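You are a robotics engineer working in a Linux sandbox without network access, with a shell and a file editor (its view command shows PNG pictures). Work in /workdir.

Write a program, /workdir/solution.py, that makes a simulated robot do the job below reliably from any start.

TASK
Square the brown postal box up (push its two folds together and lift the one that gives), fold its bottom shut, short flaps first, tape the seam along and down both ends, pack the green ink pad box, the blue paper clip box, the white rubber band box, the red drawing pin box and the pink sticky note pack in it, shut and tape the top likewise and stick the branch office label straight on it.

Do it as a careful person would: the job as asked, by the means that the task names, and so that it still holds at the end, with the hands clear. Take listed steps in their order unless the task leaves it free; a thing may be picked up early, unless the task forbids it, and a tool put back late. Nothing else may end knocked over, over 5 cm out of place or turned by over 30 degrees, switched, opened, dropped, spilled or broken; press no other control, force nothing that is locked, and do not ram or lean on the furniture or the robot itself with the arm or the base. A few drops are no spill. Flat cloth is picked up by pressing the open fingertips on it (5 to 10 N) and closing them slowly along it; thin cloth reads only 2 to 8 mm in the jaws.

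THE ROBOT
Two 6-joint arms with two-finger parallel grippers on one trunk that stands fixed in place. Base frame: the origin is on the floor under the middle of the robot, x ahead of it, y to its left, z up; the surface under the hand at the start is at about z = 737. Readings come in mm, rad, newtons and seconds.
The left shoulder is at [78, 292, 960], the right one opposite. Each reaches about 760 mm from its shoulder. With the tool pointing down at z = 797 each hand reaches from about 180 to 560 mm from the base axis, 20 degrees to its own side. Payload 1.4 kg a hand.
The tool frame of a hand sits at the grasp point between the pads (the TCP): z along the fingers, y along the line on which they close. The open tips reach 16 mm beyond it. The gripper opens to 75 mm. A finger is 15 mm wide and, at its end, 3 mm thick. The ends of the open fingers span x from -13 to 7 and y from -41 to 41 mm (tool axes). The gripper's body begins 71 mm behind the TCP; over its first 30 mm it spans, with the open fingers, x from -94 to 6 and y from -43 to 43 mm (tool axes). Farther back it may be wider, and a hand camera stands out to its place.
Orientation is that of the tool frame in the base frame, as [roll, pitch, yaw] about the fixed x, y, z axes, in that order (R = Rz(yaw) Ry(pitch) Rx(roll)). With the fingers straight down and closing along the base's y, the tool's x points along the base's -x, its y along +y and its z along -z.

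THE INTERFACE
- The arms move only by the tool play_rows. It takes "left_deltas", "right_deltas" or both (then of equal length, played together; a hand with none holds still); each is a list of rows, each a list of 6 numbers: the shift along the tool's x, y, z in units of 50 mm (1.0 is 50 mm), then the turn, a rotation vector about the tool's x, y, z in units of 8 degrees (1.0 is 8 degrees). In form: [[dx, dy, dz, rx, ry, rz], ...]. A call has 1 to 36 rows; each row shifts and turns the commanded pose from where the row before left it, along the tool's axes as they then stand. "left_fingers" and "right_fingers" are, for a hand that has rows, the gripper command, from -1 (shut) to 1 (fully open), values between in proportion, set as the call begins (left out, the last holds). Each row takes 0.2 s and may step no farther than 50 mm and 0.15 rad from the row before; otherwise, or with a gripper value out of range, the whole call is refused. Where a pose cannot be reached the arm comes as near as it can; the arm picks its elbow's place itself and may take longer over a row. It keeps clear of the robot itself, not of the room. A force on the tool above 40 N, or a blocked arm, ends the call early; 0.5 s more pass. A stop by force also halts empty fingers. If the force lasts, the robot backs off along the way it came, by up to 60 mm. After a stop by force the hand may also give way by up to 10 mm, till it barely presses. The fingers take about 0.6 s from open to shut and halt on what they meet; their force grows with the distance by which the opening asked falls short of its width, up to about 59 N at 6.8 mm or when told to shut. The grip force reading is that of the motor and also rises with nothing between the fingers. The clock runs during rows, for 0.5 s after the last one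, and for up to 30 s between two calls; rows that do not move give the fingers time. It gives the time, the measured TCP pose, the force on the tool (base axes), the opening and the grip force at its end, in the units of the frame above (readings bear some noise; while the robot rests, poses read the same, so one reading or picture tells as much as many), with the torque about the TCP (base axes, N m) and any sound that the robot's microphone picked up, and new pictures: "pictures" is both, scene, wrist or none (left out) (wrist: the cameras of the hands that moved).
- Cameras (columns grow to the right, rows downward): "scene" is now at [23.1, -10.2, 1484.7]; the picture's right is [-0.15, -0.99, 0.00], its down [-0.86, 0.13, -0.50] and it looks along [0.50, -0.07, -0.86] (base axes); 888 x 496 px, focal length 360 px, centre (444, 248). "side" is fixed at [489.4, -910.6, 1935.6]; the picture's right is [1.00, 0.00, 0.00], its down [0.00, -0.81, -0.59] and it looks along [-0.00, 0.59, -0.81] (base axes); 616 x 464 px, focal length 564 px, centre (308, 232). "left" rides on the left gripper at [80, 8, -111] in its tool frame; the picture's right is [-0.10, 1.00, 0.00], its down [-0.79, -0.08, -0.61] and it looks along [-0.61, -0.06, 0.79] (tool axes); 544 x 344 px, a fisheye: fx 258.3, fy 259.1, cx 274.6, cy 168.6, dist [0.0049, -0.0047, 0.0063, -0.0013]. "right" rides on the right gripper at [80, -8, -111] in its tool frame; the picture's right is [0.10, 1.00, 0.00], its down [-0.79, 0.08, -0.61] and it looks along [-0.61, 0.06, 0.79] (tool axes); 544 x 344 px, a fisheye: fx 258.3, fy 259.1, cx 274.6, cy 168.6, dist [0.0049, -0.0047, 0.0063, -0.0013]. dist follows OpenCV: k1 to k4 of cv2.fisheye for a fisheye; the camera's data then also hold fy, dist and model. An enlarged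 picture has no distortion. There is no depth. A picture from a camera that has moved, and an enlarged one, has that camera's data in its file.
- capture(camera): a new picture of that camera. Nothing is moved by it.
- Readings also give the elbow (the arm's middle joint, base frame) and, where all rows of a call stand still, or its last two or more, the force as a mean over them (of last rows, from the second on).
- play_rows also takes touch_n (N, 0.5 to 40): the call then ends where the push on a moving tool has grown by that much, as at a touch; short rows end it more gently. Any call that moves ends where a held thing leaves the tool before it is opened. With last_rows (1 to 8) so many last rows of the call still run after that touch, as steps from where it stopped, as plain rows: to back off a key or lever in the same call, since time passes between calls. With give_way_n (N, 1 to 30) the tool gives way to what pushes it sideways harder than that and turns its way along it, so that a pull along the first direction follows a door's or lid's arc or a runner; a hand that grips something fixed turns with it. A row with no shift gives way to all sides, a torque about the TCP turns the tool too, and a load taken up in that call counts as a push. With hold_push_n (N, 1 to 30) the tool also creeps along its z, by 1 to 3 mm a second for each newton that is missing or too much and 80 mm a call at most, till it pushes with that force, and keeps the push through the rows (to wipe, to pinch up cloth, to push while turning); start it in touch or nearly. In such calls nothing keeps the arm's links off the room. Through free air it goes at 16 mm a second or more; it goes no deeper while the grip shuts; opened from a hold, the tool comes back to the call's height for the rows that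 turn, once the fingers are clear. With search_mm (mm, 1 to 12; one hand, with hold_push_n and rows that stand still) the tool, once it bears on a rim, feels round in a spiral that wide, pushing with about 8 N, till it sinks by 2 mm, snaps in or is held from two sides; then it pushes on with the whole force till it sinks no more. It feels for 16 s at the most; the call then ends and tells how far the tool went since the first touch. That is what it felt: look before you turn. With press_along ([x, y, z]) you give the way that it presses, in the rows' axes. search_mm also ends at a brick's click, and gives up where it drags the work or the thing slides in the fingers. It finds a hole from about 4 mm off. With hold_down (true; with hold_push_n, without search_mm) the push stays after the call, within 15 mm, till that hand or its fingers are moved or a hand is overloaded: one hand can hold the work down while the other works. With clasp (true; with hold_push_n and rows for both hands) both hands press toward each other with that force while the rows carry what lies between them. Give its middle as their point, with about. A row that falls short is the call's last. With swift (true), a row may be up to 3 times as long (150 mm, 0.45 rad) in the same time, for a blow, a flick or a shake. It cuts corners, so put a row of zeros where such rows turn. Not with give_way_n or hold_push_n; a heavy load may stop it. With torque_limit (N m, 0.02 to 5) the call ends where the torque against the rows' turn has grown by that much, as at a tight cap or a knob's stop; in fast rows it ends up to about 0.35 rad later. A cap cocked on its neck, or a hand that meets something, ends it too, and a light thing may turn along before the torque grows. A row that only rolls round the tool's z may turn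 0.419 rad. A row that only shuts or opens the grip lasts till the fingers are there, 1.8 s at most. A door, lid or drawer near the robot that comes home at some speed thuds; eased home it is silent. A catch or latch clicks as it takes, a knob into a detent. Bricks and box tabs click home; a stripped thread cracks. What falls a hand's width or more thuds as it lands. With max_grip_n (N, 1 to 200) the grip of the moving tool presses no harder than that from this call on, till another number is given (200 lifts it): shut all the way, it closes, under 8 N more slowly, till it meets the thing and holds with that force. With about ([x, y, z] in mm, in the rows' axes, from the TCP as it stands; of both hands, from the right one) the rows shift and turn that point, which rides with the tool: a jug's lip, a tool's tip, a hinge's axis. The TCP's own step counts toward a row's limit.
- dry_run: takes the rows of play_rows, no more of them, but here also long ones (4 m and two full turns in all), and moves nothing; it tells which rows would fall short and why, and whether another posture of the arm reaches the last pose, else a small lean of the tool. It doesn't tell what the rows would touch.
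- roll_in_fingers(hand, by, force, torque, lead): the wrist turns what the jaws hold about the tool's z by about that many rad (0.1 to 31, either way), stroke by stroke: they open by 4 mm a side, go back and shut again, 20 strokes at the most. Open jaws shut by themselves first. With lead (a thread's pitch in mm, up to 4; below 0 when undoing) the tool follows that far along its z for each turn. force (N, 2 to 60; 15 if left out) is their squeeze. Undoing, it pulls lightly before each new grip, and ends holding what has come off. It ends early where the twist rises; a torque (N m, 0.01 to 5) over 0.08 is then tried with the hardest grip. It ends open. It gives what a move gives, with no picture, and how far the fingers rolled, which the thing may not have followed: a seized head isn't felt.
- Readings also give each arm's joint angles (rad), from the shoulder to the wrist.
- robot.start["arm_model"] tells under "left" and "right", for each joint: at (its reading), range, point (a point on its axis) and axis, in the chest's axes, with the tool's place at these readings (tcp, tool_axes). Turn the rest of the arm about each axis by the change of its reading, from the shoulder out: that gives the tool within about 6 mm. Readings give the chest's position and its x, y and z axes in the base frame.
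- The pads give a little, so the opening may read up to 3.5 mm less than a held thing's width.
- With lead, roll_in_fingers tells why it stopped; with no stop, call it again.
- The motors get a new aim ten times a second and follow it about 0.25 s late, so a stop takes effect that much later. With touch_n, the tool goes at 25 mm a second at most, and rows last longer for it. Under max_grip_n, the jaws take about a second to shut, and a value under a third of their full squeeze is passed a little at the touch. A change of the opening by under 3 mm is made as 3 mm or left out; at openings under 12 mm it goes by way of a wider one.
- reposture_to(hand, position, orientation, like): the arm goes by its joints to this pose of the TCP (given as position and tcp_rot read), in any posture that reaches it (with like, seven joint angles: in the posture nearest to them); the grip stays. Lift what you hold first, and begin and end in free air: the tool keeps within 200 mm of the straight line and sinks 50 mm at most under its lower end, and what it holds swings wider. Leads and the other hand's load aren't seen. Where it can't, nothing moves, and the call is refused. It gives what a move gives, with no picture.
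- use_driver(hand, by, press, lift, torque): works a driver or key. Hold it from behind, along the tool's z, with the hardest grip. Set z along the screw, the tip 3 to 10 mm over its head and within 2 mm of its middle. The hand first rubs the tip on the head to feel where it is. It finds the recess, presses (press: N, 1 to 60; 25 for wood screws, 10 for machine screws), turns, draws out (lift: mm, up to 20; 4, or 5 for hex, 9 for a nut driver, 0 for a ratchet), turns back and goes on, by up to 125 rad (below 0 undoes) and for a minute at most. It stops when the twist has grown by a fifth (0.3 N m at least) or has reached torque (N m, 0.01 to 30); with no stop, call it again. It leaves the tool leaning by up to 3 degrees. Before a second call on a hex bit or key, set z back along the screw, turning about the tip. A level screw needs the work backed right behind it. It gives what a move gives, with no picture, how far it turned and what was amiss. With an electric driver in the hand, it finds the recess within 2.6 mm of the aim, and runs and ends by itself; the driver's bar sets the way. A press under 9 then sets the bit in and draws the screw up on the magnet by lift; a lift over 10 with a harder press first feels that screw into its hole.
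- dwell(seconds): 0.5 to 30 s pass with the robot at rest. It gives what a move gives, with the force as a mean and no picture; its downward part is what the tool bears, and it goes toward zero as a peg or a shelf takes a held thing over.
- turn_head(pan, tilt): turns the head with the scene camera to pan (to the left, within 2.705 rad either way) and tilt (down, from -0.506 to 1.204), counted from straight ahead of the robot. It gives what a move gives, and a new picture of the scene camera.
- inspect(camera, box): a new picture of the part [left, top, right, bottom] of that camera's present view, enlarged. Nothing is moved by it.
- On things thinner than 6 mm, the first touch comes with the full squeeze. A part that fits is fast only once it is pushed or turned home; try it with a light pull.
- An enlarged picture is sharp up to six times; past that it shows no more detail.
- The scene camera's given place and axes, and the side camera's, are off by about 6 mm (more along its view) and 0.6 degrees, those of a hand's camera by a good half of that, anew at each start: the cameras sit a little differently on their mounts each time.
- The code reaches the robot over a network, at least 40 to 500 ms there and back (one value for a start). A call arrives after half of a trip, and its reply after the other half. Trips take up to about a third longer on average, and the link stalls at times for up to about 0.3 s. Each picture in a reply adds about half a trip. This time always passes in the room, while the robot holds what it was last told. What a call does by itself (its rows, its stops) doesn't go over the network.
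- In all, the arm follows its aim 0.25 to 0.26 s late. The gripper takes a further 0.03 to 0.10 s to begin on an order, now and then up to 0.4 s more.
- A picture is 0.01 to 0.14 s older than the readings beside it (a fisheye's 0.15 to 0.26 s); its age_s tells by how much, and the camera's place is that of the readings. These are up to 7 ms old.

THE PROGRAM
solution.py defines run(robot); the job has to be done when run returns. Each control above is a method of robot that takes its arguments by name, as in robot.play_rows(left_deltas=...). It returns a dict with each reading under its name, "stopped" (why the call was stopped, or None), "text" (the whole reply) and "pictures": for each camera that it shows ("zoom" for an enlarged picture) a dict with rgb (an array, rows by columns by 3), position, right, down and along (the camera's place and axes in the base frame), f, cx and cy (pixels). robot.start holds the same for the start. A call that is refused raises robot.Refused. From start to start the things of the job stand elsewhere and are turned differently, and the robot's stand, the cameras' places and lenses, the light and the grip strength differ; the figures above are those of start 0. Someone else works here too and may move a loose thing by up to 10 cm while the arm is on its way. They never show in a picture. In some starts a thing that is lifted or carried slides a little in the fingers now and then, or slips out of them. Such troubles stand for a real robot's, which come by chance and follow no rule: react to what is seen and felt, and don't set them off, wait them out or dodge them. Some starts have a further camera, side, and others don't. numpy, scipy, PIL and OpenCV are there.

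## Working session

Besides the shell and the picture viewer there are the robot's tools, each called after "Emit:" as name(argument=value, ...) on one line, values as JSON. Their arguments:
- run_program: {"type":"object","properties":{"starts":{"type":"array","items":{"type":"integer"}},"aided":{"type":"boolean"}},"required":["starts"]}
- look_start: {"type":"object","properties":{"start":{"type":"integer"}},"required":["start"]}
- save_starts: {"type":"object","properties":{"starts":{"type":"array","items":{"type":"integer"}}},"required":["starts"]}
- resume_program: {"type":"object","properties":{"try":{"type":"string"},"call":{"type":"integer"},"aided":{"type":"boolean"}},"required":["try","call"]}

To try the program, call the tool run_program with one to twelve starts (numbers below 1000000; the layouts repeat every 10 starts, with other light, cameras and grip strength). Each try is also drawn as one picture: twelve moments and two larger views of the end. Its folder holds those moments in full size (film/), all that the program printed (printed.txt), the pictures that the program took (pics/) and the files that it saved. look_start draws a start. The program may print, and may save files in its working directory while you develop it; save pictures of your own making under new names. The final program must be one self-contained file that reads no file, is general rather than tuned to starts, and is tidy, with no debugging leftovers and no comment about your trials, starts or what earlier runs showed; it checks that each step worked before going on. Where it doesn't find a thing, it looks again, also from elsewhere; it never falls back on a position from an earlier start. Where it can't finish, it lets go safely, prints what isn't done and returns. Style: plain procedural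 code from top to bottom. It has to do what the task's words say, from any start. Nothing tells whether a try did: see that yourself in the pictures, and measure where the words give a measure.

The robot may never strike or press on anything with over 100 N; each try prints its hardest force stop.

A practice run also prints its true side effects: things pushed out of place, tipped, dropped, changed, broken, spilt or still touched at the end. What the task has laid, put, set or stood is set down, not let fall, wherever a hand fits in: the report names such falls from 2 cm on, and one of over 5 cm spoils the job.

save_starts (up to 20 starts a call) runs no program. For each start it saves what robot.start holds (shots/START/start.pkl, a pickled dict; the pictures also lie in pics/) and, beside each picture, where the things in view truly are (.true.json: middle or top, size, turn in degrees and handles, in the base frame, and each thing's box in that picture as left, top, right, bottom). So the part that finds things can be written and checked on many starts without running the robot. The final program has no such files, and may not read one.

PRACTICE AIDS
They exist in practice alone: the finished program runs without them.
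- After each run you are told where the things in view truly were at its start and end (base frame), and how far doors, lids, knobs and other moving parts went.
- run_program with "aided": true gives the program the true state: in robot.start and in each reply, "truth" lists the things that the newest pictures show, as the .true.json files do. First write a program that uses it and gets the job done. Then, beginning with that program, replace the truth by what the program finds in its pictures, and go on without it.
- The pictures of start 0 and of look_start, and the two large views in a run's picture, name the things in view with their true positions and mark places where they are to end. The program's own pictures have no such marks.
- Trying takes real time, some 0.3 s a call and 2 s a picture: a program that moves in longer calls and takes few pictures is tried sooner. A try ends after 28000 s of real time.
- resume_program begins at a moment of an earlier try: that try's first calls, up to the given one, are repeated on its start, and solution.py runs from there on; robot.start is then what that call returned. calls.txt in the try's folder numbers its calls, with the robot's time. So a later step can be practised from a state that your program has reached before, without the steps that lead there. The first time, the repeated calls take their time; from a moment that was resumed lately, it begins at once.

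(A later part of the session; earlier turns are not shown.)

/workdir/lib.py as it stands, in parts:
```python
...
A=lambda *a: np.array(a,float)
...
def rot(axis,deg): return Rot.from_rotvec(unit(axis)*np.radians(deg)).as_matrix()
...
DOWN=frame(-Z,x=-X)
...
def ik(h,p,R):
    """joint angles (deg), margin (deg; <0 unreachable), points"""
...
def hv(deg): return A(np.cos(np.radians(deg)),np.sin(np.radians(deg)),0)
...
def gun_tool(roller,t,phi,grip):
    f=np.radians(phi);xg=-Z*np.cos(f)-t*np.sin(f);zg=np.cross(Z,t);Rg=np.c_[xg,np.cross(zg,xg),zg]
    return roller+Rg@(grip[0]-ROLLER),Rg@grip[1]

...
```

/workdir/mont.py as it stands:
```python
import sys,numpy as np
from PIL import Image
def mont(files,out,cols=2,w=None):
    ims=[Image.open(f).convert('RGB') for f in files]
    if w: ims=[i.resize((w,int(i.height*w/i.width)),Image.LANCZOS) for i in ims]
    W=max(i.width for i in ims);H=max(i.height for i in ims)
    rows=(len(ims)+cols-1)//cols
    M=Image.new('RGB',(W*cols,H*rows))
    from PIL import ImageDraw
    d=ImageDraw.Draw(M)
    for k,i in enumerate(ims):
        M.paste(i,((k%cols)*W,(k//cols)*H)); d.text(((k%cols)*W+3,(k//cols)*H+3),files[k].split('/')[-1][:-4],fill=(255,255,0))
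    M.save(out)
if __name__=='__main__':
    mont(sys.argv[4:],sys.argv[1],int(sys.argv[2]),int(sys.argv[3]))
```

```bash
cd /workdir; cat lib.py; cat wrapper.py; cat mock.py; cat last.sh
```

```text
import numpy as np, json, pickle
from scipy.spatial.transform import Rotation as Rot
from PIL import Image
np.set_printoptions(precision=1,suppress=True,linewidth=200)
A=lambda *a: np.array(a,float)
def unit(v): v=np.asarray(v,float); return v/np.linalg.norm(v)
def rot(axis,deg): return Rot.from_rotvec(unit(axis)*np.radians(deg)).as_matrix()
def rv(R): return Rot.from_matrix(R).as_rotvec()
X,Y,Z=np.eye(3)
def frame(z,x=None,y=None):
    z=unit(z)
    if x is not None:
        x=unit(x-z*np.dot(x,z)); y=np.cross(z,x)
    else:
        y=unit(y-z*np.dot(y,z)); x=np.cross(y,z)
    return np.c_[x,y,z]
DOWN=frame(-Z,x=-X)
BASE={'left':A(60,300,960),'right':A(60,-300,960)}
SG={'left':-1,'right':1}
LO=A(-148,-88,2,-88,2,-118);HI=A(173,118,175,88,178,118)
def ik(h,p,R):
    """joint angles (deg), margin (deg; <0 unreachable), points"""
    w5=p-R@A(44,0,166.3); d=w5-BASE[h]
    az=np.arctan2(d[1],d[0]); r=A(np.cos(az),np.sin(az),0); n=np.cross(Z,r)
    z=R[:,2]; d4=z-n*(z@n); d4/=np.linalg.norm(d4)+1e-12
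    w4=w5-74*d4; s=BASE[h]+20*r; e=w4-s; a,b=e@r,e[2]; L=np.hypot(a,b)
    c=(L*L-264**2-252.2**2)/(2*264*252.2); bend=np.arccos(np.clip(c,-1,1))
    up=np.arctan2(b,a)+np.arctan2(252.2*np.sin(bend),264+252.2*np.cos(bend))
    q2=90-np.degrees(up); q3=np.degrees(bend)+13.76
    el=np.degrees(np.arctan2(d4[2],d4@r)); q4=(90-q2-q3-el+180)%360-180
    a5=np.cross(n,d4)
    t5=np.degrees(np.arctan2(np.cross(d4,z)@a5,d4@z))
    q6=np.degrees(np.arctan2(np.cross(a5,R[:,0])@z,a5@R[:,0]))
    q=A(SG[h]*np.degrees(az),q2,q3,q4,90+SG[h]*t5,SG[h]*q6)
    m=min((q-LO).min(),(HI-q).min(),(512-L)/2)
    return q,m,(s,s+264*(np.cos(up)*r+np.sin(up)*Z),w4,w5)
def fk(h,q):
    az=np.radians(SG[h]*q[0]); r=A(np.cos(az),np.sin(az),0); n=np.cross(Z,r)
    dr=lambda e: np.cos(np.radians(e))*r+np.sin(np.radians(e))*Z
    d4=dr(90-q[1]-q[2]-q[3])
    w5=BASE[h]+20*r+264*dr(90-q[1])+252.2*dr(90-q[1]-q[2]+13.76)+74*d4
    a5=np.cross(n,d4); z=rot(a5,SG[h]*(q[4]-90))@d4; x=rot(z,SG[h]*q[5])@a5
    R=np.c_[x,np.cross(z,x),z]
    return w5+R@A(44,0,166.3),R
class S: pass
def pose(h,r=None):
    r=r or S.last
    return np.array(r[h+'_position'],float),Rot.from_euler('xyz',r[h+'_tcp_rot']).as_matrix()
def joints(h,r=None): return np.degrees(np.delete((r or S.last)[h+'_joint angles'],2))
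def init(robot,cmd=None):
    S.robot=robot;S.last=robot.start;S.n=0;S.T={}
    S.cmd=cmd or {h:pose(h) for h in BASE}
    note(robot.start)
def note(r):
    for t in r.get('truth',[]) or []: S.T[t['name'].replace('brown postal box ','')]=t
def steps(a,b,mm,deg):
    return int(np.ceil(max(np.linalg.norm(b[0]-a[0])/mm,np.degrees(np.linalg.norm(rv(a[1].T@b[1])))/deg,1e-6)))
def interp(a,b,n):
    w=rv(a[1].T@b[1])
    return [(a[0]+(b[0]-a[0])*k/n,a[1]@Rot.from_rotvec(w*k/n).as_matrix()) for k in range(1,n+1)]
def play(paths,**kw):
    n=len(next(iter(paths.values())))
    for i in range(0,n,36):
        a=dict(kw)
        for h,P in paths.items():
            c=S.cmd[h];rows=[]
            for p,R in P[i:i+36]:
                rows.append([float(v) for v in np.r_[c[1].T@(p-c[0])/50,np.degrees(rv(c[1].T@R))/8]]);c=(p,R)
            a[h+'_deltas']=rows;S.cmd[h]=c
        S.last=S.robot.play_rows(**a);S.n+=1;note(S.last)
        if S.last['stopped']:
            print('STOPPED',S.last['stopped']);break
    return S.last
def go(mm=30,deg=7,hold=0,left=None,right=None,**kw):
    T={h:t for h,t in (('left',left),('right',right)) if t is not None}
    n=max(steps(S.cmd[h],t,mm,deg) for h,t in T.items())
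    return play({h:interp(S.cmd[h],t,n)+[t]*hold for h,t in T.items()},**kw)
def show(tag,hs=('left','right')):
    for h in hs:
        p,R=pose(h);c=S.cmd[h]
        print(tag,h[0],'t',S.last['time_s'],'p',p,'dp',p-c[0],'dr',np.degrees(rv(R@c[1].T)),'F',S.last[h+'_force'],'gap',S.last[h+'_finger_gap'])
def project(c,P):
    d=np.atleast_2d(P)-c['position'];x,y,z=d@c['right'],d@c['down'],d@c['along']
    if c.get('model')=='fisheye':
        r=np.hypot(x,y)+1e-9;t=np.arctan2(r,z);k=c['dist'];t=t*(1+k[0]*t**2+k[1]*t**4+k[2]*t**6+k[3]*t**8)
        return np.c_[c['cx']+c['f']*t*x/r,c['cy']+c['fy']*t*y/r]
    return np.c_[c['cx']+c['f']*x/z,c['cy']+c.get('fy',c['f'])*y/z]
def zoom(cam,P,half,name=None):
    c=S.cams[cam];u,v=project(c,P)[0];s=c['f']*half/((P-c['position'])@c['along']);H,W=c['rgb'].shape[:2]
    sx=min(s*W/H,W/2);s=min(s,H/2);u=np.clip(u,sx,W-sx);v=np.clip(v,s,H-s)
    r=S.robot.inspect(camera=cam,box=[int(u-sx),int(v-s),int(u+sx),int(v+s)]);S.n+=1;note(r)
    z=r['pictures']['zoom']
    if name: Image.fromarray(z['rgb']).save(name+'.png');pickle.dump(z,open(name+'.pkl','wb'))
    return z
def jac(h,q):
    p,R=fk(h,q);J=np.zeros((6,6))
    for i in range(6):
        d=q.copy();d[i]+=0.01;p2,R2=fk(h,d)
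        J[:,i]=np.r_[(p2-p)/1000,rv(R2@R.T)]/np.radians(0.01)
    return J

# ---------- friction-compensated motion ----------
import os,copy
FR=A(.3,1.05,.85,.5,.7,.55)
def init(robot,resume=None):
    S.robot=robot;S.last=robot.start;S.n=0;S.T={};S.log={};S.v={}
    if resume:
        S.n=resume[1];st=pickle.load(open(f'/workdir/runs/{resume[0]}/state.pkl','rb'));S.cams=st['cams'];S.log=st
        S.cmd,S.des,S.qd,S.sg,S.bias,S.T,S.v,S.last=copy.deepcopy(st[S.n])
    else:
        S.cams=robot.start['pictures'];S.cmd={h:pose(h) for h in BASE};S.des=dict(S.cmd)
        S.qd={h:ik(h,*S.des[h])[0] for h in BASE};S.sg={h:np.zeros(6) for h in BASE};S.bias={h:np.zeros(6) for h in BASE}
        note(robot.start)
def note(r):
    for t in r.get('truth',[]) or []: S.T[t['name'].replace('brown postal box ','')]=dict(t,n=S.n)
    S.log[S.n]=copy.deepcopy((S.cmd,S.des,S.qd,S.sg,S.bias,S.T,S.v,{k:v for k,v in S.last.items() if k!='pictures'}))
def finish():
    S.log['cams']=S.cams;pickle.dump(S.log,open('state.pkl','wb'))
    print('calls',S.n)
def play(paths,bias=None,**kw):
    n=len(next(iter(paths.values())));b0=dict(S.bias)
    for i in range(0,n,36):
        a=dict(kw)
        for h,P in paths.items():
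            c=S.cmd[h];rows=[];worst=99
            for k,t in enumerate(P[i:i+36]):
                ext=push(h,t[:2],*t[2:]) if len(t)>2 else np.zeros(6)
                t=t[:2];q,m,_=ik(h,*t)
                if S.v.get('load'+h): ext=ext+push(h,t,S.v['load'+h][0]*Z,S.v['load'+h][1])
                if m<worst: worst=m;wq=q
                d=q-S.qd[h];S.sg[h]=S.sg[h]+(np.sign(d)-S.sg[h])*np.minimum(1,abs(d)/.4);S.qd[h]=q;S.des[h]=t
                if bias and h in bias: S.bias[h]=b0[h]+(bias[h]-b0[h])*(i+k+1)/n
                p,R=fk(h,q+FR*S.sg[h]+S.bias[h]+ext)
                rows.append([float(v) for v in np.r_[c[1].T@(p-c[0])/50,np.degrees(rv(c[1].T@R))/8]]);c=(p,R)
            if worst<0: print('MARGIN',S.n+1,h,round(worst,1),wq)
            a[h+'_deltas']=rows;S.cmd[h]=c
        S.last=S.robot.play_rows(**a);S.n+=1;note(S.last)
        if S.last['stopped']:
            print('STOPPED',S.last['stopped'])
            for h in paths: resync(h)
            note(S.last);break
    return S.last
def resync(h):
    S.cmd[h]=S.des[h]=pose(h);S.qd[h]=ik(h,*S.des[h])[0];S.sg[h]=np.zeros(6);S.bias[h]=np.zeros(6)
def settle(*hs,tol=1.0,n=4):
    for _ in range(n):
        todo=[h for h in hs if np.linalg.norm(pose(h)[0]-S.des[h][0])>tol]
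        if not todo: return
        for h in todo:
            e=S.qd[h]-ik(h,*pose(h))[0];o=FR*S.sg[h]+e
            f=np.where(e*o>0,np.sign(e)*np.maximum(abs(o),.7*FR),.7*FR*np.sign(e))
            S.sg[h]=np.where(abs(e)>.07,f/FR,S.sg[h])
        play({h:[S.des[h]]*2 for h in todo})
def go(mm=30,deg=6,hold=1,left=None,right=None,**kw):
    T={h:t for h,t in (('left',left),('right',right)) if t is not None}
    n=max(steps(S.des[h],t,mm,deg) for h,t in T.items())
    return play({h:interp(S.des[h],t,n)+[t]*hold for h,t in T.items()},**kw)
def show(tag,hs=('left','right')):
    for h in hs:
        p,R=pose(h);c=S.des[h]
        print(S.n,tag,h[0],'p',p,'dp',p-c[0],'dq',joints(h)-S.qd[h],'F',S.last[h+'_force'],'gap',S.last[h+'_finger_gap'])
def boxstate(tag):
    o=''
    for n,t in S.T.items():
        if 'now' in t and t['n']>=S.n-2: o+=' '+''.join(w[0] for w in n.split())+'=%d'%t['now']
    t=S.T.get('inside',{});print(S.n,tag,'inside',t.get('top'),t.get('yaw'),o)
def look(name,P,half=200,cams=('scene','side')):
    for c in cams: zoom(c,A(*P),half,f'{name}_{c}')
    boxstate(name)
def tip(p,R,off=A(0,0,16)): return (np.asarray(p,float)-R@off,R)
KP=A(80,80,80,10,10,10)
def push(h,t,F,at=A(0,0,12),M=np.zeros(3)):
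    """joint offsets that make the tool exert F at tool point `at`"""
    F=np.asarray(F,float)
    return np.degrees(jac(h,ik(h,*t)[0]).T@np.r_[F,np.cross(t[1]@at/1000,F)+M]/KP)
def press(n=6,**kw):
    Fs={h:kw.pop(h) for h in BASE if h in kw}
    return play({h:[S.des[h]]*n for h in Fs},bias={h:push(h,S.des[h],F) for h,F in Fs.items()},**kw)
def wzoom(h,P,half,name=None):
    c=dict(S.cams[h]);p,R=pose(h)
    if 'mount' not in S.v: S.v['mount']={}
    p0,R0=pose(h,S.log[0][7])
    for k in('right','down','along'): c[k]=R@R0.T@c[k]
    c['position']=p+R@R0.T@(c['position']-p0)
    u,v=project(c,P)[0];s=c['f']*half/np.linalg.norm(P-c['position']);H,W=c['rgb'].shape[:2]
    sx=min(s*W/H,W/2);s=min(s,H/2);u=np.clip(u,sx,W-sx);v=np.clip(v,s,H-s)
    r=S.robot.inspect(camera=h,box=[int(u-sx),int(v-s),int(u+sx),int(v+s)]);S.n+=1;note(r)
    z=r['pictures']['zoom']
    if name: Image.fromarray(z['rgb']).save(name+'.png');pickle.dump(dict(z,tool=pose(h)),open(name+'.pkl','wb'))
    return z
def rectify(c,O,ex,ey,xr,yr,s=3,grid=20):
    import cv2
    xs=np.arange(xr[0],xr[1],1/s);ys=np.arange(yr[1],yr[0],-1/s);gx,gy=np.meshgrid(xs,ys)
    uv=project(c,O+gx.reshape(-1,1)*ex+gy.reshape(-1,1)*ey).reshape(*gx.shape,2).astype(np.float32)
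    im=cv2.remap(c['rgb'],uv[...,0],uv[...,1],cv2.INTER_LINEAR)
    if grid:
      for x in range(int(np.ceil(xr[0]/grid))*grid,int(xr[1]),grid):
        for y in range(int(np.ceil(yr[0]/grid))*grid,int(yr[1]),grid):
            cv2.circle(im,(int((x-xr[0])*s),int((yr[1]-y)*s)),1,(0,255,255),-1)
        cv2.putText(im,str(x),(int((x-xr[0])*s)-8,10),0,.35,(255,255,255))
      for y in range(int(np.ceil(yr[0]/grid))*grid,int(yr[1]),grid): cv2.putText(im,str(y),(0,int((yr[1]-y)*s)+3),0,.35,(255,255,255))
    return im

ROLLER=A(141.5,-50.5,0)
def hv(deg): return A(np.cos(np.radians(deg)),np.sin(np.radians(deg)),0)
def gun_grip(beta,x=-52): 
    b=np.radians(beta);return A(x,-17.7,-5),frame(A(np.sin(b),0,-np.cos(b)),x=-X)
def gun_tool(roller,t,phi,grip):
    f=np.radians(phi);xg=-Z*np.cos(f)-t*np.sin(f);zg=np.cross(Z,t);Rg=np.c_[xg,np.cross(zg,xg),zg]
    return roller+Rg@(grip[0]-ROLLER),Rg@grip[1]

def gun_path(keys,t,g,mm=6,deg=3):
    """keys: (roller centre, lean, force on the work)"""
    at=g[1].T@(ROLLER-g[0]);P=[]
    for a,b in zip(keys,keys[1:]):
        n=int(np.ceil(max(np.linalg.norm(b[0]-a[0])/mm,abs(b[1]-a[1])/deg,np.linalg.norm(b[2]-a[2])/1.5,1)))
        for k in range(1,n+1):
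            c=[x+(y-x)*k/n for x,y in zip(a,b)]
            P.append((*gun_tool(c[0],t,c[1],g),c[2],at))
    return P
def sound():
    return [l for l in S.last['text'].split('\n') if not l.startswith(('left','right','chest','time','head'))]
def rays(c,uv):
    uv=np.atleast_2d(uv).astype(float);a=(uv[:,0]-c['cx'])/c['f'];b=(uv[:,1]-c['cy'])/c.get('fy',c['f']);z=np.ones_like(a)
    if c.get('model')=='fisheye':
        d=np.hypot(a,b)+1e-9;k=c['dist'];t=d.copy()
        for _ in range(5): t=d/(1+k[0]*t**2+k[1]*t**4+k[2]*t**6+k[3]*t**8)
        a,b,z=a/d*np.sin(t),b/d*np.sin(t),np.cos(t)
    r=a[:,None]*c['right']+b[:,None]*c['down']+z[:,None]*c['along']
    return r/np.linalg.norm(r,axis=1)[:,None]
def on_plane(c,uv,z):
    r=rays(c,uv);return c['position']+r*((z-c['position'][2])/r[:,2])[:,None]
def tri(*obs):
    M=np.zeros((3,3));b=np.zeros(3)
    for c,uv in obs:
        r=rays(c,uv)[0];Pm=np.eye(3)-np.outer(r,r);M+=Pm;b+=Pm@c['position']
    return np.linalg.solve(M,b)

PARTS={'brown postal box':('centre',(0,0,-76.7)),'back wall':('centre',(0,0,76.7)),'right wall':('centre',(111.7,0,0)),'left wall':('centre',(-111.7,0,0))}
for _e,_s in (('bottom',-1),('top',1)):
    PARTS.update({f'front {_e} flap':('pivot',(0,45.5*_s,-76.7)),f'back {_e} flap':('pivot',(0,45.5*_s,76.7)),f'right {_e} flap':('pivot',(111.7,41.5*_s,0)),f'left {_e} flap':('pivot',(-111.7,41.5*_s,0))})
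def boxpose(age=2):
    """true centre and axes [u,w,n] of the squared carton"""
    k=[n for n in PARTS if n in S.T and S.T[n]['n']>=S.n-age]
    if len(k)<3: return None
    a=np.array([PARTS[n][1] for n in k],float);b=np.array([S.T[n][PARTS[n][0]] for n in k])
    R=Rot.align_vectors(b-b.mean(0),a-a.mean(0))[0].as_matrix()
    return b.mean(0)-R@a.mean(0),R
def boxstate(tag):
    o=''
    for n in sorted(S.T,key=lambda n:n.split()[::-1]):
        t=S.T[n]
        if 'now' in t and t['n']>=S.n-2 and n not in('back wall','left wall'): o+=' '+''.join(w[0] for w in n.split()[:2])+'=%d'%t['now']
    b=boxpose();print(S.n,tag,*((b[0],'yaw %.0f'%np.degrees(np.arctan2(b[1][1,0],b[1][0,0])),'w',b[1][:,1]*57.3) if b else ()),o)
cs=lambda a:np.cos(np.radians(a));sn=lambda a:np.sin(np.radians(a))
def chain(h,keys,mm=25,deg=6):
    P=[];a=S.des[h]
    for b in keys: P+=interp(a,b,steps(a,b,mm,deg));a=b
    return P
def play(paths,bias=None,**kw):
    n=len(next(iter(paths.values())));b0=dict(S.bias);rows={h:[] for h in paths};worst={h:(99,0) for h in paths}
    for k in range(n):
        T={}
        for h,P in paths.items():
            t=P[k];ext=push(h,t[:2],*t[2:]) if len(t)>2 else np.zeros(6)
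            t=t[:2];q,m,_=ik(h,*t)
            if S.v.get('load'+h): ext=ext+push(h,t,S.v['load'+h][0]*Z,S.v['load'+h][1])
            if m<worst[h][0]: worst[h]=(m,q)
            d=q-S.qd[h];S.sg[h]=S.sg[h]+(np.sign(d)-S.sg[h])*np.minimum(1,abs(d)/.4);S.qd[h]=q;S.des[h]=t
            if bias and h in bias: S.bias[h]=b0[h]+(bias[h]-b0[h])*(k+1)/n
            T[h]=fk(h,q+FR*S.sg[h]+S.bias[h]+ext)
        m=max(steps(S.cmd[h],T[h],48,8.3) for h in T)
        for h in T:
            for p,R in interp(S.cmd[h],T[h],m):
                c=S.cmd[h];rows[h].append([float(v) for v in np.r_[c[1].T@(p-c[0])/50,np.degrees(rv(c[1].T@R))/8]]);S.cmd[h]=(p,R)
    for h in paths:
        if worst[h][0]<0: print('MARGIN',S.n+1,h,round(worst[h][0],1),worst[h][1])
    for i in range(0,len(rows[h]),36):
        S.last=S.robot.play_rows(**kw,**{h+'_deltas':rows[h][i:i+36] for h in paths});S.n+=1;note(S.last)
        if S.last['stopped']:
            print('STOPPED',S.last['stopped'])
            for h in paths: resync(h)
            note(S.last);break
    return S.last
def seebox(name,C,yaw,cam='side',half=160):
    """picture + true centre and yaw (mod 180, nearest to the guess)"""
    look(name,C+30*Z,half,[cam]);b=boxpose()
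    if not b: return C,yaw
    y=np.degrees(np.arctan2(b[1][1,0],b[1][0,0]));return b[0],yaw+(y-yaw+90)%180-90
import sys,os,time,io,contextlib,traceback; sys.path.insert(0,'/workdir')
import lib,exp
def run(robot):
    import shutil;shutil.copy('/workdir/exp.py','exp.txt')
    with open('out.txt','w') as f, contextlib.redirect_stdout(f):
        try: exp.run(robot)
        except Exception: traceback.print_exc(file=f)
        lib.finish()
"""kinematic stand-in: python3 mock.py  -> runs exp.py, prints only MARGIN lines/errors"""
import os,sys,io,contextlib,traceback
sys.path.insert(0,'/workdir');os.makedirs('/tmp/mock',exist_ok=True);os.chdir('/tmp/mock')
from lib import *
import exp
class Rb:
    start=pickle.load(open('/workdir/shots/6/start.pkl','rb'))
    def play_rows(s,**k):
        r=dict(S.last,stopped=None)
        for h in BASE:
            if h+'_deltas' in k:
                d=np.array(k[h+'_deltas'])
                if np.linalg.norm(d[:,:3],axis=1).max()>1 or np.linalg.norm(d[:,3:],axis=1).max()>1.07: print('MARGIN step too long',S.n)
                r[h+'_position']=S.des[h][0];r[h+'_tcp_rot']=Rot.from_matrix(S.des[h][1]).as_euler('xyz');r[h+'_joint angles']=np.insert(np.radians(S.qd[h]),2,0)
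        r['pictures']=s.start['pictures'];r['truth']=[]
        return r
    def inspect(s,camera,box): return {'pictures':{'zoom':dict(s.start['pictures'][camera],rgb=np.zeros((4,4,3),np.uint8))}}
    def capture(s,camera): return {'pictures':s.start['pictures']}
    def dwell(s,seconds): return S.last
f=io.StringIO()
with contextlib.redirect_stdout(f):
    try: exp.run(Rb())
    except Exception: traceback.print_exc()
print('\n'.join(l for l in f.getvalue().split('\n') if 'MARGIN' in l or len(sys.argv)>1));print('mock calls',S.n)
#!/bin/bash
# last.sh cols width glob...
d=$(ls -dt /workdir/runs/*/ | head -1); cd $d; echo $d; cat out.txt
if [ $# -gt 0 ]; then c=$1; w=$2; shift; shift; python3 /workdir/mont.py /workdir/v/a.png $c $w $(ls -tr $@); fi
```

```bash
cd /workdir; for r in 010 016 018 022 024 028; do echo "=== $r"; cat runs/${r}_start6/exp.txt; done; ls runs
```

```text
=== 010
from lib import *
def run(robot):
    init(robot,('009_start6',58))
    L,P,u,w=[S.v[k] for k in 'LPuw']
    def at(a,r=0):
        t=.4+.4*min(a,90)/90-.5*max(a-130,0)/60;RR=frame(-Z*np.cos(t)-u*np.sin(t),x=-w)
        return tip(P+3*Z+(150+r)*(u*np.cos(np.radians(a))+Z*np.sin(np.radians(a))),RR)
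    a0=130
    for a1 in (150,170):
        play({'right':[at(a,-8) for a in np.linspace(a0,a1,8)[1:]]});show(f'arc{a1}',['right']);look(f'c{a1}',P+50*Z,cams=['scene']);a0=a1
    play({'right':[at(a,30*(a0-a)/(a0-100)) for a in np.linspace(a0,100,12)[1:]]},bias={'right':np.zeros(6)});look('back2',P+50*Z)
=== 016
from lib import *
def run(robot):
    init(robot,('010_start6',65))
    tz=742;u=hv(-87);w=np.cross(Z,u);C=A(454.5,48.5,820.5);B=np.c_[u,w,Z]
    p,R=S.des['right'];go(right=(p+120*u+40*Z,R));p,R=S.des['left'];go(left=(p+200*Z,R))
    go(left=(A(330,260,1000),frame(-Z+.4*X,x=-X)))
    gp=A(-10,-104,80);gR=rot(X,-20)@frame(A(-sn(25),cs(25),0),x=A(cs(25),sn(25),0))
    H=A(0,-45.5,76.7);T=lambda C,B,b=0:(C+B@gp,B@rot(X,b)@gR)
    p,R=T(C,B);pre=p-45*w
    go(right=(pre+40*u+110*Z,R),right_fingers=.3);go(right=(pre,R));settle('right');go(10,right=(p,R));settle('right');show('at',['right'])
    look('at',p,100)
    play({'right':[(p,R)]*5},right_fingers=-1,max_grip_n=25);show('grip',['right'])
    C1=A(430,-40,tz+121.5)
    def K(s,lift):
        Bk=rot(Z,-93*s)@rot(u,-90*s)@B;c=C+(C1-C)*s;c[2]=tz+121.5*sn(90*s)+78.5*cs(90*s)+lift
        return T(c,Bk,20*s)
    play({'right':chain('right',[K(s,20) for s in np.linspace(0,1,11)],15,5)});look('air',C1+40*Z)
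    go(8,right=K(1,0));settle('right');show('down',['right']);look('down',C1+40*Z)
=== 018
from lib import *
def run(robot):
    init(robot,('016_start6',81))
    tz=742;u=hv(-87);w=np.cross(Z,u);C=A(454.5,48.5,820.5);B=np.c_[u,w,Z]
    gp=A(-10,-104,80);gR=rot(X,-20)@frame(A(-sn(25),cs(25),0),x=A(cs(25),sn(25),0))
    T=lambda C,B,b=0:(C+B@gp,B@rot(X,b)@gR)
    C1=A(375,-40,tz+121.5)
    def K(s,lift):
        Bk=rot(Z,-3*s)@rot(u,-90*s)@B;c=C+(C1-C)*s;c[2]=tz+121.5*sn(90*s)+78.5*cs(90*s)+lift
        return T(c,Bk,20*s)
    play({'right':chain('right',[K(s,12) for s in np.linspace(0,1,11)],15,5)})
    go(8,right=K(1,-4));p,R=S.des['right'];play({'right':[(p,R)]*3},right_fingers=-.3);go(right=(p+45*Z-20*Y,rot(Y,-15)@R))
    look('stood',C1,170,['side'])
    def at(h,a):
        s=SG[h];d=s*Y;H=C1-111.7*d+41.5*Z
        return tip(H+60*(Z*cs(a)+d*sn(a))+5*(Z*sn(a)-d*cs(a)),frame(-Z+.65*d+.35*X,x=-X))
    go(**{h:(at(h,-20)[0]+50*Z,at(h,-20)[1]) for h in BASE},left_fingers=-1,right_fingers=-1);go(**{h:at(h,-20) for h in BASE});a0=-20
    for a1 in (20,45,90,115,140):
        play({h:[at(h,a) for a in np.linspace(a0,a1,12)]+[at(h,a1)]*2 for h in BASE});show(f'{a1}');look(f'f{a1}',C1+40*Z,150,['side'])
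        play({h:[at(h,a) for a in np.linspace(a1,-5,8)]+[at(h,-5)]*2 for h in BASE});a0=-5;zoom('side',C1,150);boxstate('rel')
    look('end',C1+40*Z,150,['side'])
=== 022
from lib import *
def run(robot):
    init(robot,('018_start6',86))
    C=A(378,-42,863.3);lam=66
    def at(h,a,g=75,f=0,r=60,rho=15,e=30):
        d=SG[h]*Y;H=C-111.7*d+41.5*Z+(76.7-e)*X;nn=Z*sn(a)-d*cs(a);dn=sn(rho)*X-cs(rho)*Z
        R=frame(cs(lam)*dn+sn(lam)*d,x=-d);o=A(0,-np.sign(R[2,1])*(g/2+2),16)
        return (*tip(H+r*(Z*cs(a)+d*sn(a))+5*nn,R,o),-f*nn,o)
    go(**{h:(at(h,-20)[0]+45*Z,at(h,-20)[1]) for h in BASE},left_fingers=1,right_fingers=1,max_grip_n=200);go(**{h:at(h,-20)[:2] for h in BASE})
    play({h:[at(h,a,75,np.interp(a,[-20,-5,15,90],[0,0,5,7]),np.interp(a,[20,90],[60,42])) for a in np.linspace(-20,97,16)]+[at(h,97,75,7,42)]*2 for h in BASE});show('short');look('s1',C+50*Z,150,['side'])
    k0=(75,15,30)
    for k in ((50,15,28),(25,22,18),(25,42,16),(20,62,14),(8,62,14)):
        play({h:[at(h,97,k[0],7,42,rho,e) for _,rho,e in np.linspace(k0,k,5)[1:]]+[at(h,97,k[0],7,42,*k[1:])] for h in BASE},left_fingers=k[0]/37.5-1,right_fingers=k[0]/37.5-1);show(f'g{k}');look(f'g{k[0]}_{k[1]}',C+50*Z,150,['side']);k0=k
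    look('end',C+50*Z,150,['scene'])
=== 024
from lib import *
def run(robot):
    init(robot,('022_start6',101))
    C=A(387,-39,863.3);C1=A(430,-40,863.3)
    def fork(h,a,g,f,r,rho,e):
        d=SG[h]*Y;H=C-111.7*d+41.5*Z+(76.7-e)*X;nn=Z*sn(a)-d*cs(a);dn=sn(rho)*X-cs(rho)*Z
        R=frame(cs(66)*dn+sn(66)*d,x=-d);o=A(0,-np.sign(R[2,1])*(g/2+2),16)
        return (*tip(H+r*(Z*cs(a)+d*sn(a))+5*nn,R,o),-f*nn,o)
    play({h:[fork(h,*k) for k in np.linspace((97,30,5,42,62,23),(72,30,0,42,30,27),7)] for h in BASE},left_fingers=-.2,right_fingers=-.2);show('unroll')
    go(15,**{h:(S.des[h][0]-SG[h]*Y*55+30*Z-17*X,S.des[h][1]) for h in BASE})
    C,yaw=seebox('rel',C,90);Rz=rot(Z,yaw-90)
    G=(C+Rz@A(-77,24,109),Rz@frame(-Z-Y,x=Y))
    go(right=(A(330,-280,1000),frame(-Z+.85*Y+.35*X,x=-X)),left=(S.des['left'][0]+110*Z,S.des['left'][1]))
    go(left=(G[0]+45*Z+15*Y,G[1]),left_fingers=-.2);go(12,left=G);play({'left':[G]*2},left_fingers=-1)
    K=lambda s,z:(C+(C1-C)*s+rot(Z,(180-yaw)*s)@(G[0]-C)+z*Z,rot(Z,(180-yaw)*s)@G[1])
    play({'left':chain('left',[K(s,6) for s in np.linspace(0,1,6)]+[K(1,-3)],15,5)+[K(1,-3)]*2})
    p,R=S.des['left'];play({'left':[(p,R)]*2+[(p+20*Z-15*X,R),(p+40*Z-30*X,R)]},left_fingers=-.3)
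    C1,yaw=seebox('yawed',C1,0)
    def at(h,a,f=0):
        d=SG[h]*Y;H=C1-76.7*d+45.5*Z;nn=Z*sn(a)-d*cs(a)
        return (*tip(H+np.interp(a,[30,90],[63,52])*(Z*cs(a)+d*sn(a))+5*nn,frame(-Z+.85*d+.35*X,x=-X)),-f*nn)
    go(**{h:(at(h,-15)[0]+40*Z,at(h,-15)[1]) for h in BASE},left_fingers=-1,right_fingers=-1);go(left=at('left',10)[:2],right=at('right',-15)[:2])
    play({'left':[at('left',a,np.interp(a,[25,90],[0,12])) for a in np.linspace(10,90,12)],'right':[at('right',min(0,a)) for a in np.linspace(-15,30,12)]});show('l');look('l',C1+40*Z,150,['scene'])
    play({'right':[at('right',a,np.interp(a,[0,20,90],[2,8,7])) for a in np.linspace(0,90,14)]});show('r');look('r',C1+40*Z,150,['scene'])
    play({h:[at(h,a) for a in np.linspace(90,10,8)] for h in BASE});C1,yaw=seebox('rel2',C1,0,'scene')
    RH=frame(-Z+.65*hv(-35),x=-hv(-35));H=C1+48*Z-30*X
    p,R=S.des['left'];go(left=(p+40*Z,R),right=(A(330,-280,1000),S.des['right'][1]))
    go(left=tip(H+75*Z,RH),left_fingers=1);go(8,left=tip(H+20*Z,RH));look('half',C1+40*Z,150,['scene'])
    go(4,left=tip(H,RH),left_fingers=.3,bias={'left':push('left',tip(H,RH),-14*Z)},hold=3);show('held',['left']);look('held',C1+40*Z,150)
=== 028
from lib import *
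def run(robot):
    init(robot,('022_start6',101))
    C=A(383,-39,863.3);C1=A(420,-40,863.3);psi=-30
    def fork(h,C,psi,rho,r=12,out=0,f=0):
        d=hv(psi);far=-SG[h]*np.cross(Z,d);dn=sn(rho)*far-cs(rho)*Z
        return (*tip(C-(70+out)*d+45.5*Z+76.7*far-r*dn,frame(cs(66)*dn+sn(66)*d,x=-d)),-f*Z)
    play({'left':[fork('left',C,-90,62,16,0,5)]*4,'right':[fork('right',C,90,60,18,0,2)]*4},left_fingers=-1,right_fingers=-.55)
    play({'right':[fork('right',C,90,60,20,o) for o in (10,25,45,70)]});go(right=(A(300,-250,1000),frame(-Z+hv(40),x=-hv(40))));show('out',['left']);look('out',C+50*Z,150,['side'])
    P=[fork('left',C,-90,a,16,0,f) for a,f in np.linspace((62,5),(33,0),5)]+[fork('left',C+(C1-C)*s+3*Z,-90+(psi+90)*s,33,16) for s in np.linspace(0,1,14)]+[fork('left',C1,psi,a,16,0,f) for a,f in np.linspace((33,2),(60,6),6)]
    play({'left':P+P[-1:]});show('yawed',['left']);C1,psi=seebox('yawed',C1,psi)
    n=hv(psi+90);t=hv(psi)
    def at(a,f=0):
        H=C1-76.7*n+45.5*Z-20*t;nn=Z*sn(a)-n*cs(a)
        return (*tip(H+np.interp(a,[30,90],[63,48])*(Z*cs(a)+n*sn(a))+6*nn,frame(-Z+1.2*n,x=-n)),-f*nn)
    go(right=at(-25)[:2],right_fingers=-1)
    play({'right':[at(a,np.interp(a,[-5,20,90],[0,7,10])) for a in np.linspace(-25,45,10)]});show('r45');look('r45',C1+50*Z,150,['side'])
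    play({'right':[at(a,np.interp(a,[-5,20,90],[0,7,10])) for a in np.linspace(45,90,8)]});show('r90');look('r90',C1+50*Z,150,['side'])
002_start6
003_start6
004_start16
004_start3
004_start6
005_start6
006_start6
007_start6
008_start6
009_start6
010_start6
011_start6
012_start6
013_start6
014_start6
015_start6
016_start6
017_start6
018_start6
019_start6
020_start6
021_start6
022_start6
023_start6
024_start6
025_start6
026_start6
027_start6
028_start6
```

```bash
cd /workdir; cat runs/028_start6/out.txt; ls runs/028_start6; ls runs/028_start6/film | head -20
```

```text
104 out l p [440.4  48.3 918.3] dp [ 0.6  2.7 -1.1] dq [-0.3 -0.7 -0.2  1.7  0.2  1.3] F [0.0, 0.0, 3.6] gap 2.9
105 out [382.  -39.2 863.3] yaw -90 w [  0.   -0.1 -57.3]  bb=62 fb=-1 lb=86 rb=88 bt=1 lt=1 rt=0 rw=87
106 yawed l p [372.7  43.7 919.4] dp [-2.6 -8.2 -0.7] dq [ 0.6 -0.1  0.2 -1.  -1.2  2.1] F [-2.7, -0.4, 6.2] gap 2.7
107 yawed [405.7 -57.4 863.3] yaw -42 w [ -1.2  -0.9 -57.3]  bb=60 fb=-1 lb=86 rb=88 bt=1 ft=0 lt=1 rw=87
109 r45 l p [374.8  52.6 919.1] dp [-0.5  0.7 -1. ] dq [ 0.1  0.3  0.2 -1.1  0.8  1.7] F [2.7, 0.6, 4.4] gap 2.7
109 r45 r p [345.7 -93.6 938.3] dp [-10.6 -11.7 -26.8] dq [-0.2  2.1  1.1  3.   0.9 -0.6] F [-1.8, -4.1, 0.9] gap 0.0
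110 r45 [427.1 -39.7 864.2] yaw -31 w [ -0.5  -0.9 -57.3]  bb=62 fb=3 lb=86 rb=89 bt=5 ft=0 lt=1
111 r90 l p [378.   61.2 918.2] dp [ 2.7  9.3 -1.9] dq [-0.8  0.4  0.3 -0.7  1.8  1.5] F [3.1, 4.9, 4.6] gap 2.7
111 r90 r p [350.1 -86.2 914.9] dp [-13.2 -11.9 -10.1] dq [-0.3 -0.8  0.3  5.   0.4  0.1] F [-6.8, -5.9, 18.9] gap 0.0
112 r90 [433.  -28.3 862.6] yaw -30 w [ -0.1  -0.1 -57.3]  bb=62 fb=2 lb=86 rb=89 bt=8 ft=-7 lt=1
calls 112
calls.txt
exp.txt
film
film.png
out.txt
out_side.pkl
out_side.png
pics
printed.txt
r45_side.pkl
r45_side.png
r90_side.pkl
r90_side.png
solution.py
state.pkl
yawed_side.pkl
yawed_side.png
00_164s.png
01_164s.png
02_164s.png
03_177s.png
04_177s.png
05_177s.png
06_177s.png
07_177s.png
08_177s.png
09_184s.png
10_184s.png
11_184s.png
```

View /workdir/runs/028_start6/r45_side.png

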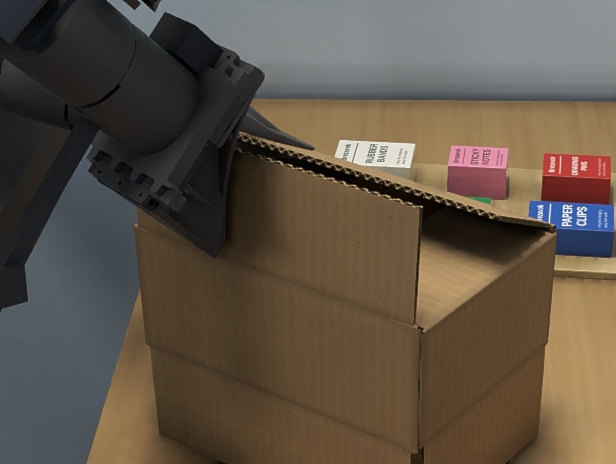

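View /workdir/start0/pics/000_side.png

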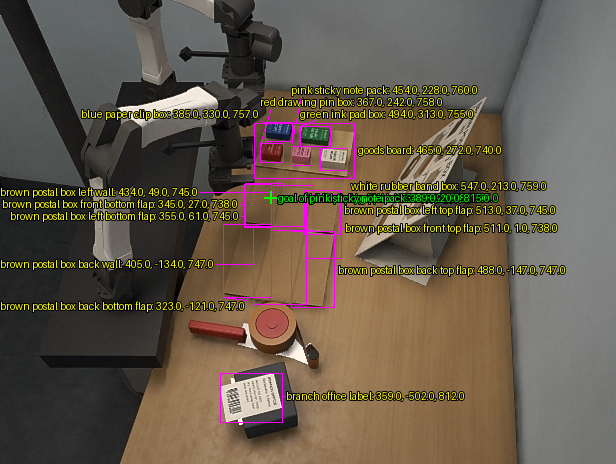

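```bash
cd /workdir; cat > an5.py <<'E'
from lib import *
def path(C,t,top):
    K=[(C-124*t+(top-50)*Z,5),(C-124*t+top*Z,10),(C-112*t+(top+12)*Z,20),(C-60*t+(top+12)*Z,48),(C+(top+12)*Z,48),(C+112*t+(top+12)*Z,48),(C+124*t+top*Z,55),(C+124*t+(top-55)*Z,65),(C+124*t+(top-55)*Z,100)]
    return K
for top in (742+169,742+93):
  print('top',top)
  for psi in (-90,-80,-70,-55):
    o=''
    for x in (400,440,480):
      for y in (-40,40,120):
        best=(-99,)
        for beta in range(130,211,10):
            g=(A(-52,-17.7,0),rot(Y,-beta)@DOWN);t=hv(psi)
            ms=[ik('right',*gun_tool(r,t,f,g))[1] for r,f in path(A(x,y,0),t,top)]
            if min(ms)>best[0]: best=(min(ms),beta,int(np.argmin(ms)))
        o+=' %d,%d:%3d/%d/%d'%(x,y,*best)
    print(psi,o)
E
python3 an5.py; cat runs/014_start6/exp.txt; ls runs/01[1-5]_start6
```

```text
top 911
-90  400,-40:-40/160/8 400,40:-47/140/8 400,120:-38/200/8 440,-40:-31/150/8 440,40:-36/140/8 440,120:-28/200/8 480,-40:-22/150/8 480,40:-26/200/8 480,120:-18/200/8
-80  400,-40:-23/160/8 400,40:-29/150/8 400,120:-28/200/8 440,-40:-15/160/8 440,40:-19/150/8 440,120:-18/200/8 480,-40: -7/160/8 480,40:-11/150/8 480,120: -9/200/8
-70  400,-40: -9/170/8 400,40:-13/160/8 400,120:-14/150/8 440,-40: -2/160/8 440,40: -5/160/8 440,120: -6/160/8 480,-40:  6/160/8 480,40:  2/160/8 480,120:  1/200/8
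-55  400,-40:  9/170/8 400,40:  6/160/8 400,120:  7/160/8 440,-40: 16/180/8 440,40: 14/170/8 440,120: 14/170/8 480,-40: 19/190/8 480,40: 19/190/8 480,120: 18/190/8
top 835
-90  400,-40:-46/150/8 400,40:-51/140/8 400,120:-50/130/8 440,-40:-36/150/8 440,40:-40/140/8 440,120:-41/200/7 480,-40:-27/150/8 480,40:-31/140/8 480,120:-31/200/7
-80  400,-40:-29/160/8 400,40:-34/150/8 400,120:-34/140/8 440,-40:-21/160/8 440,40:-25/150/8 440,120:-26/150/8 480,-40:-12/150/8 480,40:-15/150/8 480,120:-19/160/8
-70  400,-40:-15/160/8 400,40:-19/150/8 400,120:-19/150/8 440,-40: -6/160/8 440,40: -9/150/8 440,120:-10/150/8 480,-40:  2/160/8 480,40:  0/150/8 480,120: -3/160/8
-55  400,-40:  5/170/8 400,40:  3/160/8 400,120:  4/150/8 440,-40: 14/170/8 440,40: 11/160/8 440,120: 13/160/8 480,-40: 18/180/8 480,40: 17/180/8 480,120: 16/180/8
from lib import *
def run(robot):
    init(robot)
    G=A(447,-336,771);Rg=rot(Z,2);g=gun_grip(30);p,R=G+Rg@g[0],Rg@g[1]
    RL=frame(A(.2,-.3,-1),x=-X)
    go(right=(p+90*Z,R),left=tip(A(450,110,800),RL),left_fingers=-1,right_fingers=.5)
    go(15,right=(p,R),left=tip(A(450,110,750),RL));settle('right',tol=2);press(left=-15*Z)
    go(right=(p,R),right_fingers=-1,hold=4);show('grip');wzoom('right',G+Rg@A(70,0,25),100,'g0_w')
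    go(10,right=(p+100*Z,R),hold=3);show('lift',['right']);wzoom('right',G+Rg@A(70,0,125),100,'g1_w');print(S.T.get('red tape gun'),S.last['right_moment'])
    t=hv(200);Q=A(530,-60,767)
    go(20,4,right=gun_tool(Q+70*Z,t,25,g),hold=3);show('over',['right']);look('over',Q+100*Z);print(S.T.get('red tape gun'),S.last['right_moment'])
    go(5,right=gun_tool(Q+10*Z,t,25,g),hold=3);show('near',['right']);look('near',Q,80,['side'])
    go(5,right=gun_tool(Q-25*Z,t,25,g),hold=3);show('press',['right']);look('press',Q,80,['side'])
    go(5,right=gun_tool(Q-25*Z+70*t,t,25,g),hold=3);show('drag',['right']);look('drag',Q,80,['side']);print(S.last['text'][-200:])
    go(5,right=gun_tool(Q-25*Z+140*t,t,25,g),hold=3);show('drag',['right']);look('drag2',Q+70*t,120);print(S.last['text'][-200:])
    print(list(S.T))
runs/011_start6:
b135_scene.pkl
b135_scene.png
b135rel_scene.pkl
b135rel_scene.png
b90_scene.pkl
b90_scene.png
b90rel_scene.pkl
b90rel_scene.png
calls.txt
exp.txt
film
film.png
out.txt
pics
printed.txt
r135_scene.pkl
r135_scene.png
r135rel_scene.pkl
r135rel_scene.png
r90_scene.pkl
r90_scene.png
r90rel_scene.pkl
r90rel_scene.png
solution.py
state.pkl

runs/012_start6:
calls.txt
exp.txt
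film
film.png
out.txt
pics
printed.txt
solution.py
state.pkl

runs/013_start6:
calls.txt
exp.txt
film
film.png
g1.pkl
g1.png
g2.pkl
g2.png
g3.pkl
g3.png
g4.pkl
g4.png
g5.pkl
g5.png
out.txt
pics
printed.txt
r1.png
r2.png
solution.py
state.pkl

runs/014_start6:
calls.txt
drag2_scene.pkl
drag2_scene.png
drag2_side.pkl
drag2_side.png
drag_side.pkl
drag_side.png
exp.txt
film
film.png
g0_w.pkl
g0_w.png
g1_w.pkl
g1_w.png
near_side.pkl
near_side.png
out.txt
over_scene.pkl
over_scene.png
over_side.pkl
over_side.png
pics
press_side.pkl
press_side.png
printed.txt
solution.py
state.pkl

runs/015_start6:
calls.txt
exp.txt
film
film.png
out.txt
pics
printed.txt
solution.py
state.pkl
t0_side.pkl
t0_side.png
t1_side.pkl
t1_side.png
t2_side.pkl
t2_side.png
t3_side.pkl
t3_side.png
t4_side.pkl
t4_side.png
```

```bash
cd /workdir; python3 - <<'E'
import re
s=open('an5.py').read()
s=re.sub(r"    K=.*\n","    K=[(C-124*t+(top-50)*Z,0),(C-124*t+top*Z,5),(C-112*t+(top+12)*Z,10),(C+(top+12)*Z,25),(C+112*t+(top+12)*Z,45),(C+124*t+top*Z,50),(C+124*t+(top-65)*Z,52),(C+135*t+(top-65)*Z,30)]\n",s)
open('an5.py','w').write(s)
E
python3 an5.py; python3 mont.py v/a.png 2 616 runs/014_start6/over_side.png runs/014_start6/near_side.png
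```

```text
top 911
-90  400,-40: 18/160/6 400,40:  8/170/6 400,120: -5/190/0 440,-40: 19/160/1 440,40: 12/180/6 440,120:-10/190/0 480,-40: 25/170/6 480,40: 13/180/1 480,120:-17/190/0
-80  400,-40: 30/160/6 400,40: 19/170/6 400,120: 10/180/0 440,-40: 36/160/1 440,40: 23/170/1 440,120:  5/190/6 480,-40: 37/170/6 480,40: 22/180/6 480,120:  3/190/0
-70  400,-40: 36/160/6 400,40: 32/170/6 400,120: 21/180/6 440,-40: 40/170/6 440,40: 38/170/6 440,120: 21/180/1 480,-40: 43/170/6 480,40: 33/170/1 480,120: 14/180/1
-55  400,-40: 33/170/6 400,40: 44/170/6 400,120: 37/170/1 440,-40: 34/170/6 440,40: 44/170/6 440,120: 32/180/6 480,-40: 37/180/6 480,40: 44/170/6 480,120: 37/180/6
top 835
-90  400,-40: 17/150/6 400,40:  5/160/6 400,120:-12/170/0 440,-40: 24/150/0 440,40:  4/160/0 440,120: -8/180/6 480,-40: 26/160/6 480,40:  8/170/6 480,120:-13/180/0
-80  400,-40: 33/150/6 400,40: 19/160/6 400,120:  7/170/6 440,-40: 38/150/6 440,40: 25/160/0 440,120:  3/170/0 480,-40: 36/160/6 480,40: 18/160/0 480,120:  3/180/6
-70  400,-40: 34/160/7 400,40: 32/160/6 400,120: 14/170/6 440,-40: 37/160/6 440,40: 37/160/6 440,120: 19/170/6 480,-40: 39/160/6 480,40: 35/160/1 480,120: 16/170/0
-55  400,-40: 32/170/6 400,40: 36/160/6 400,120: 40/160/1 440,-40: 34/170/6 440,40: 36/160/6 440,120: 34/160/1 480,-40: 35/170/6 480,40: 40/170/6 480,120: 39/170/6
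```

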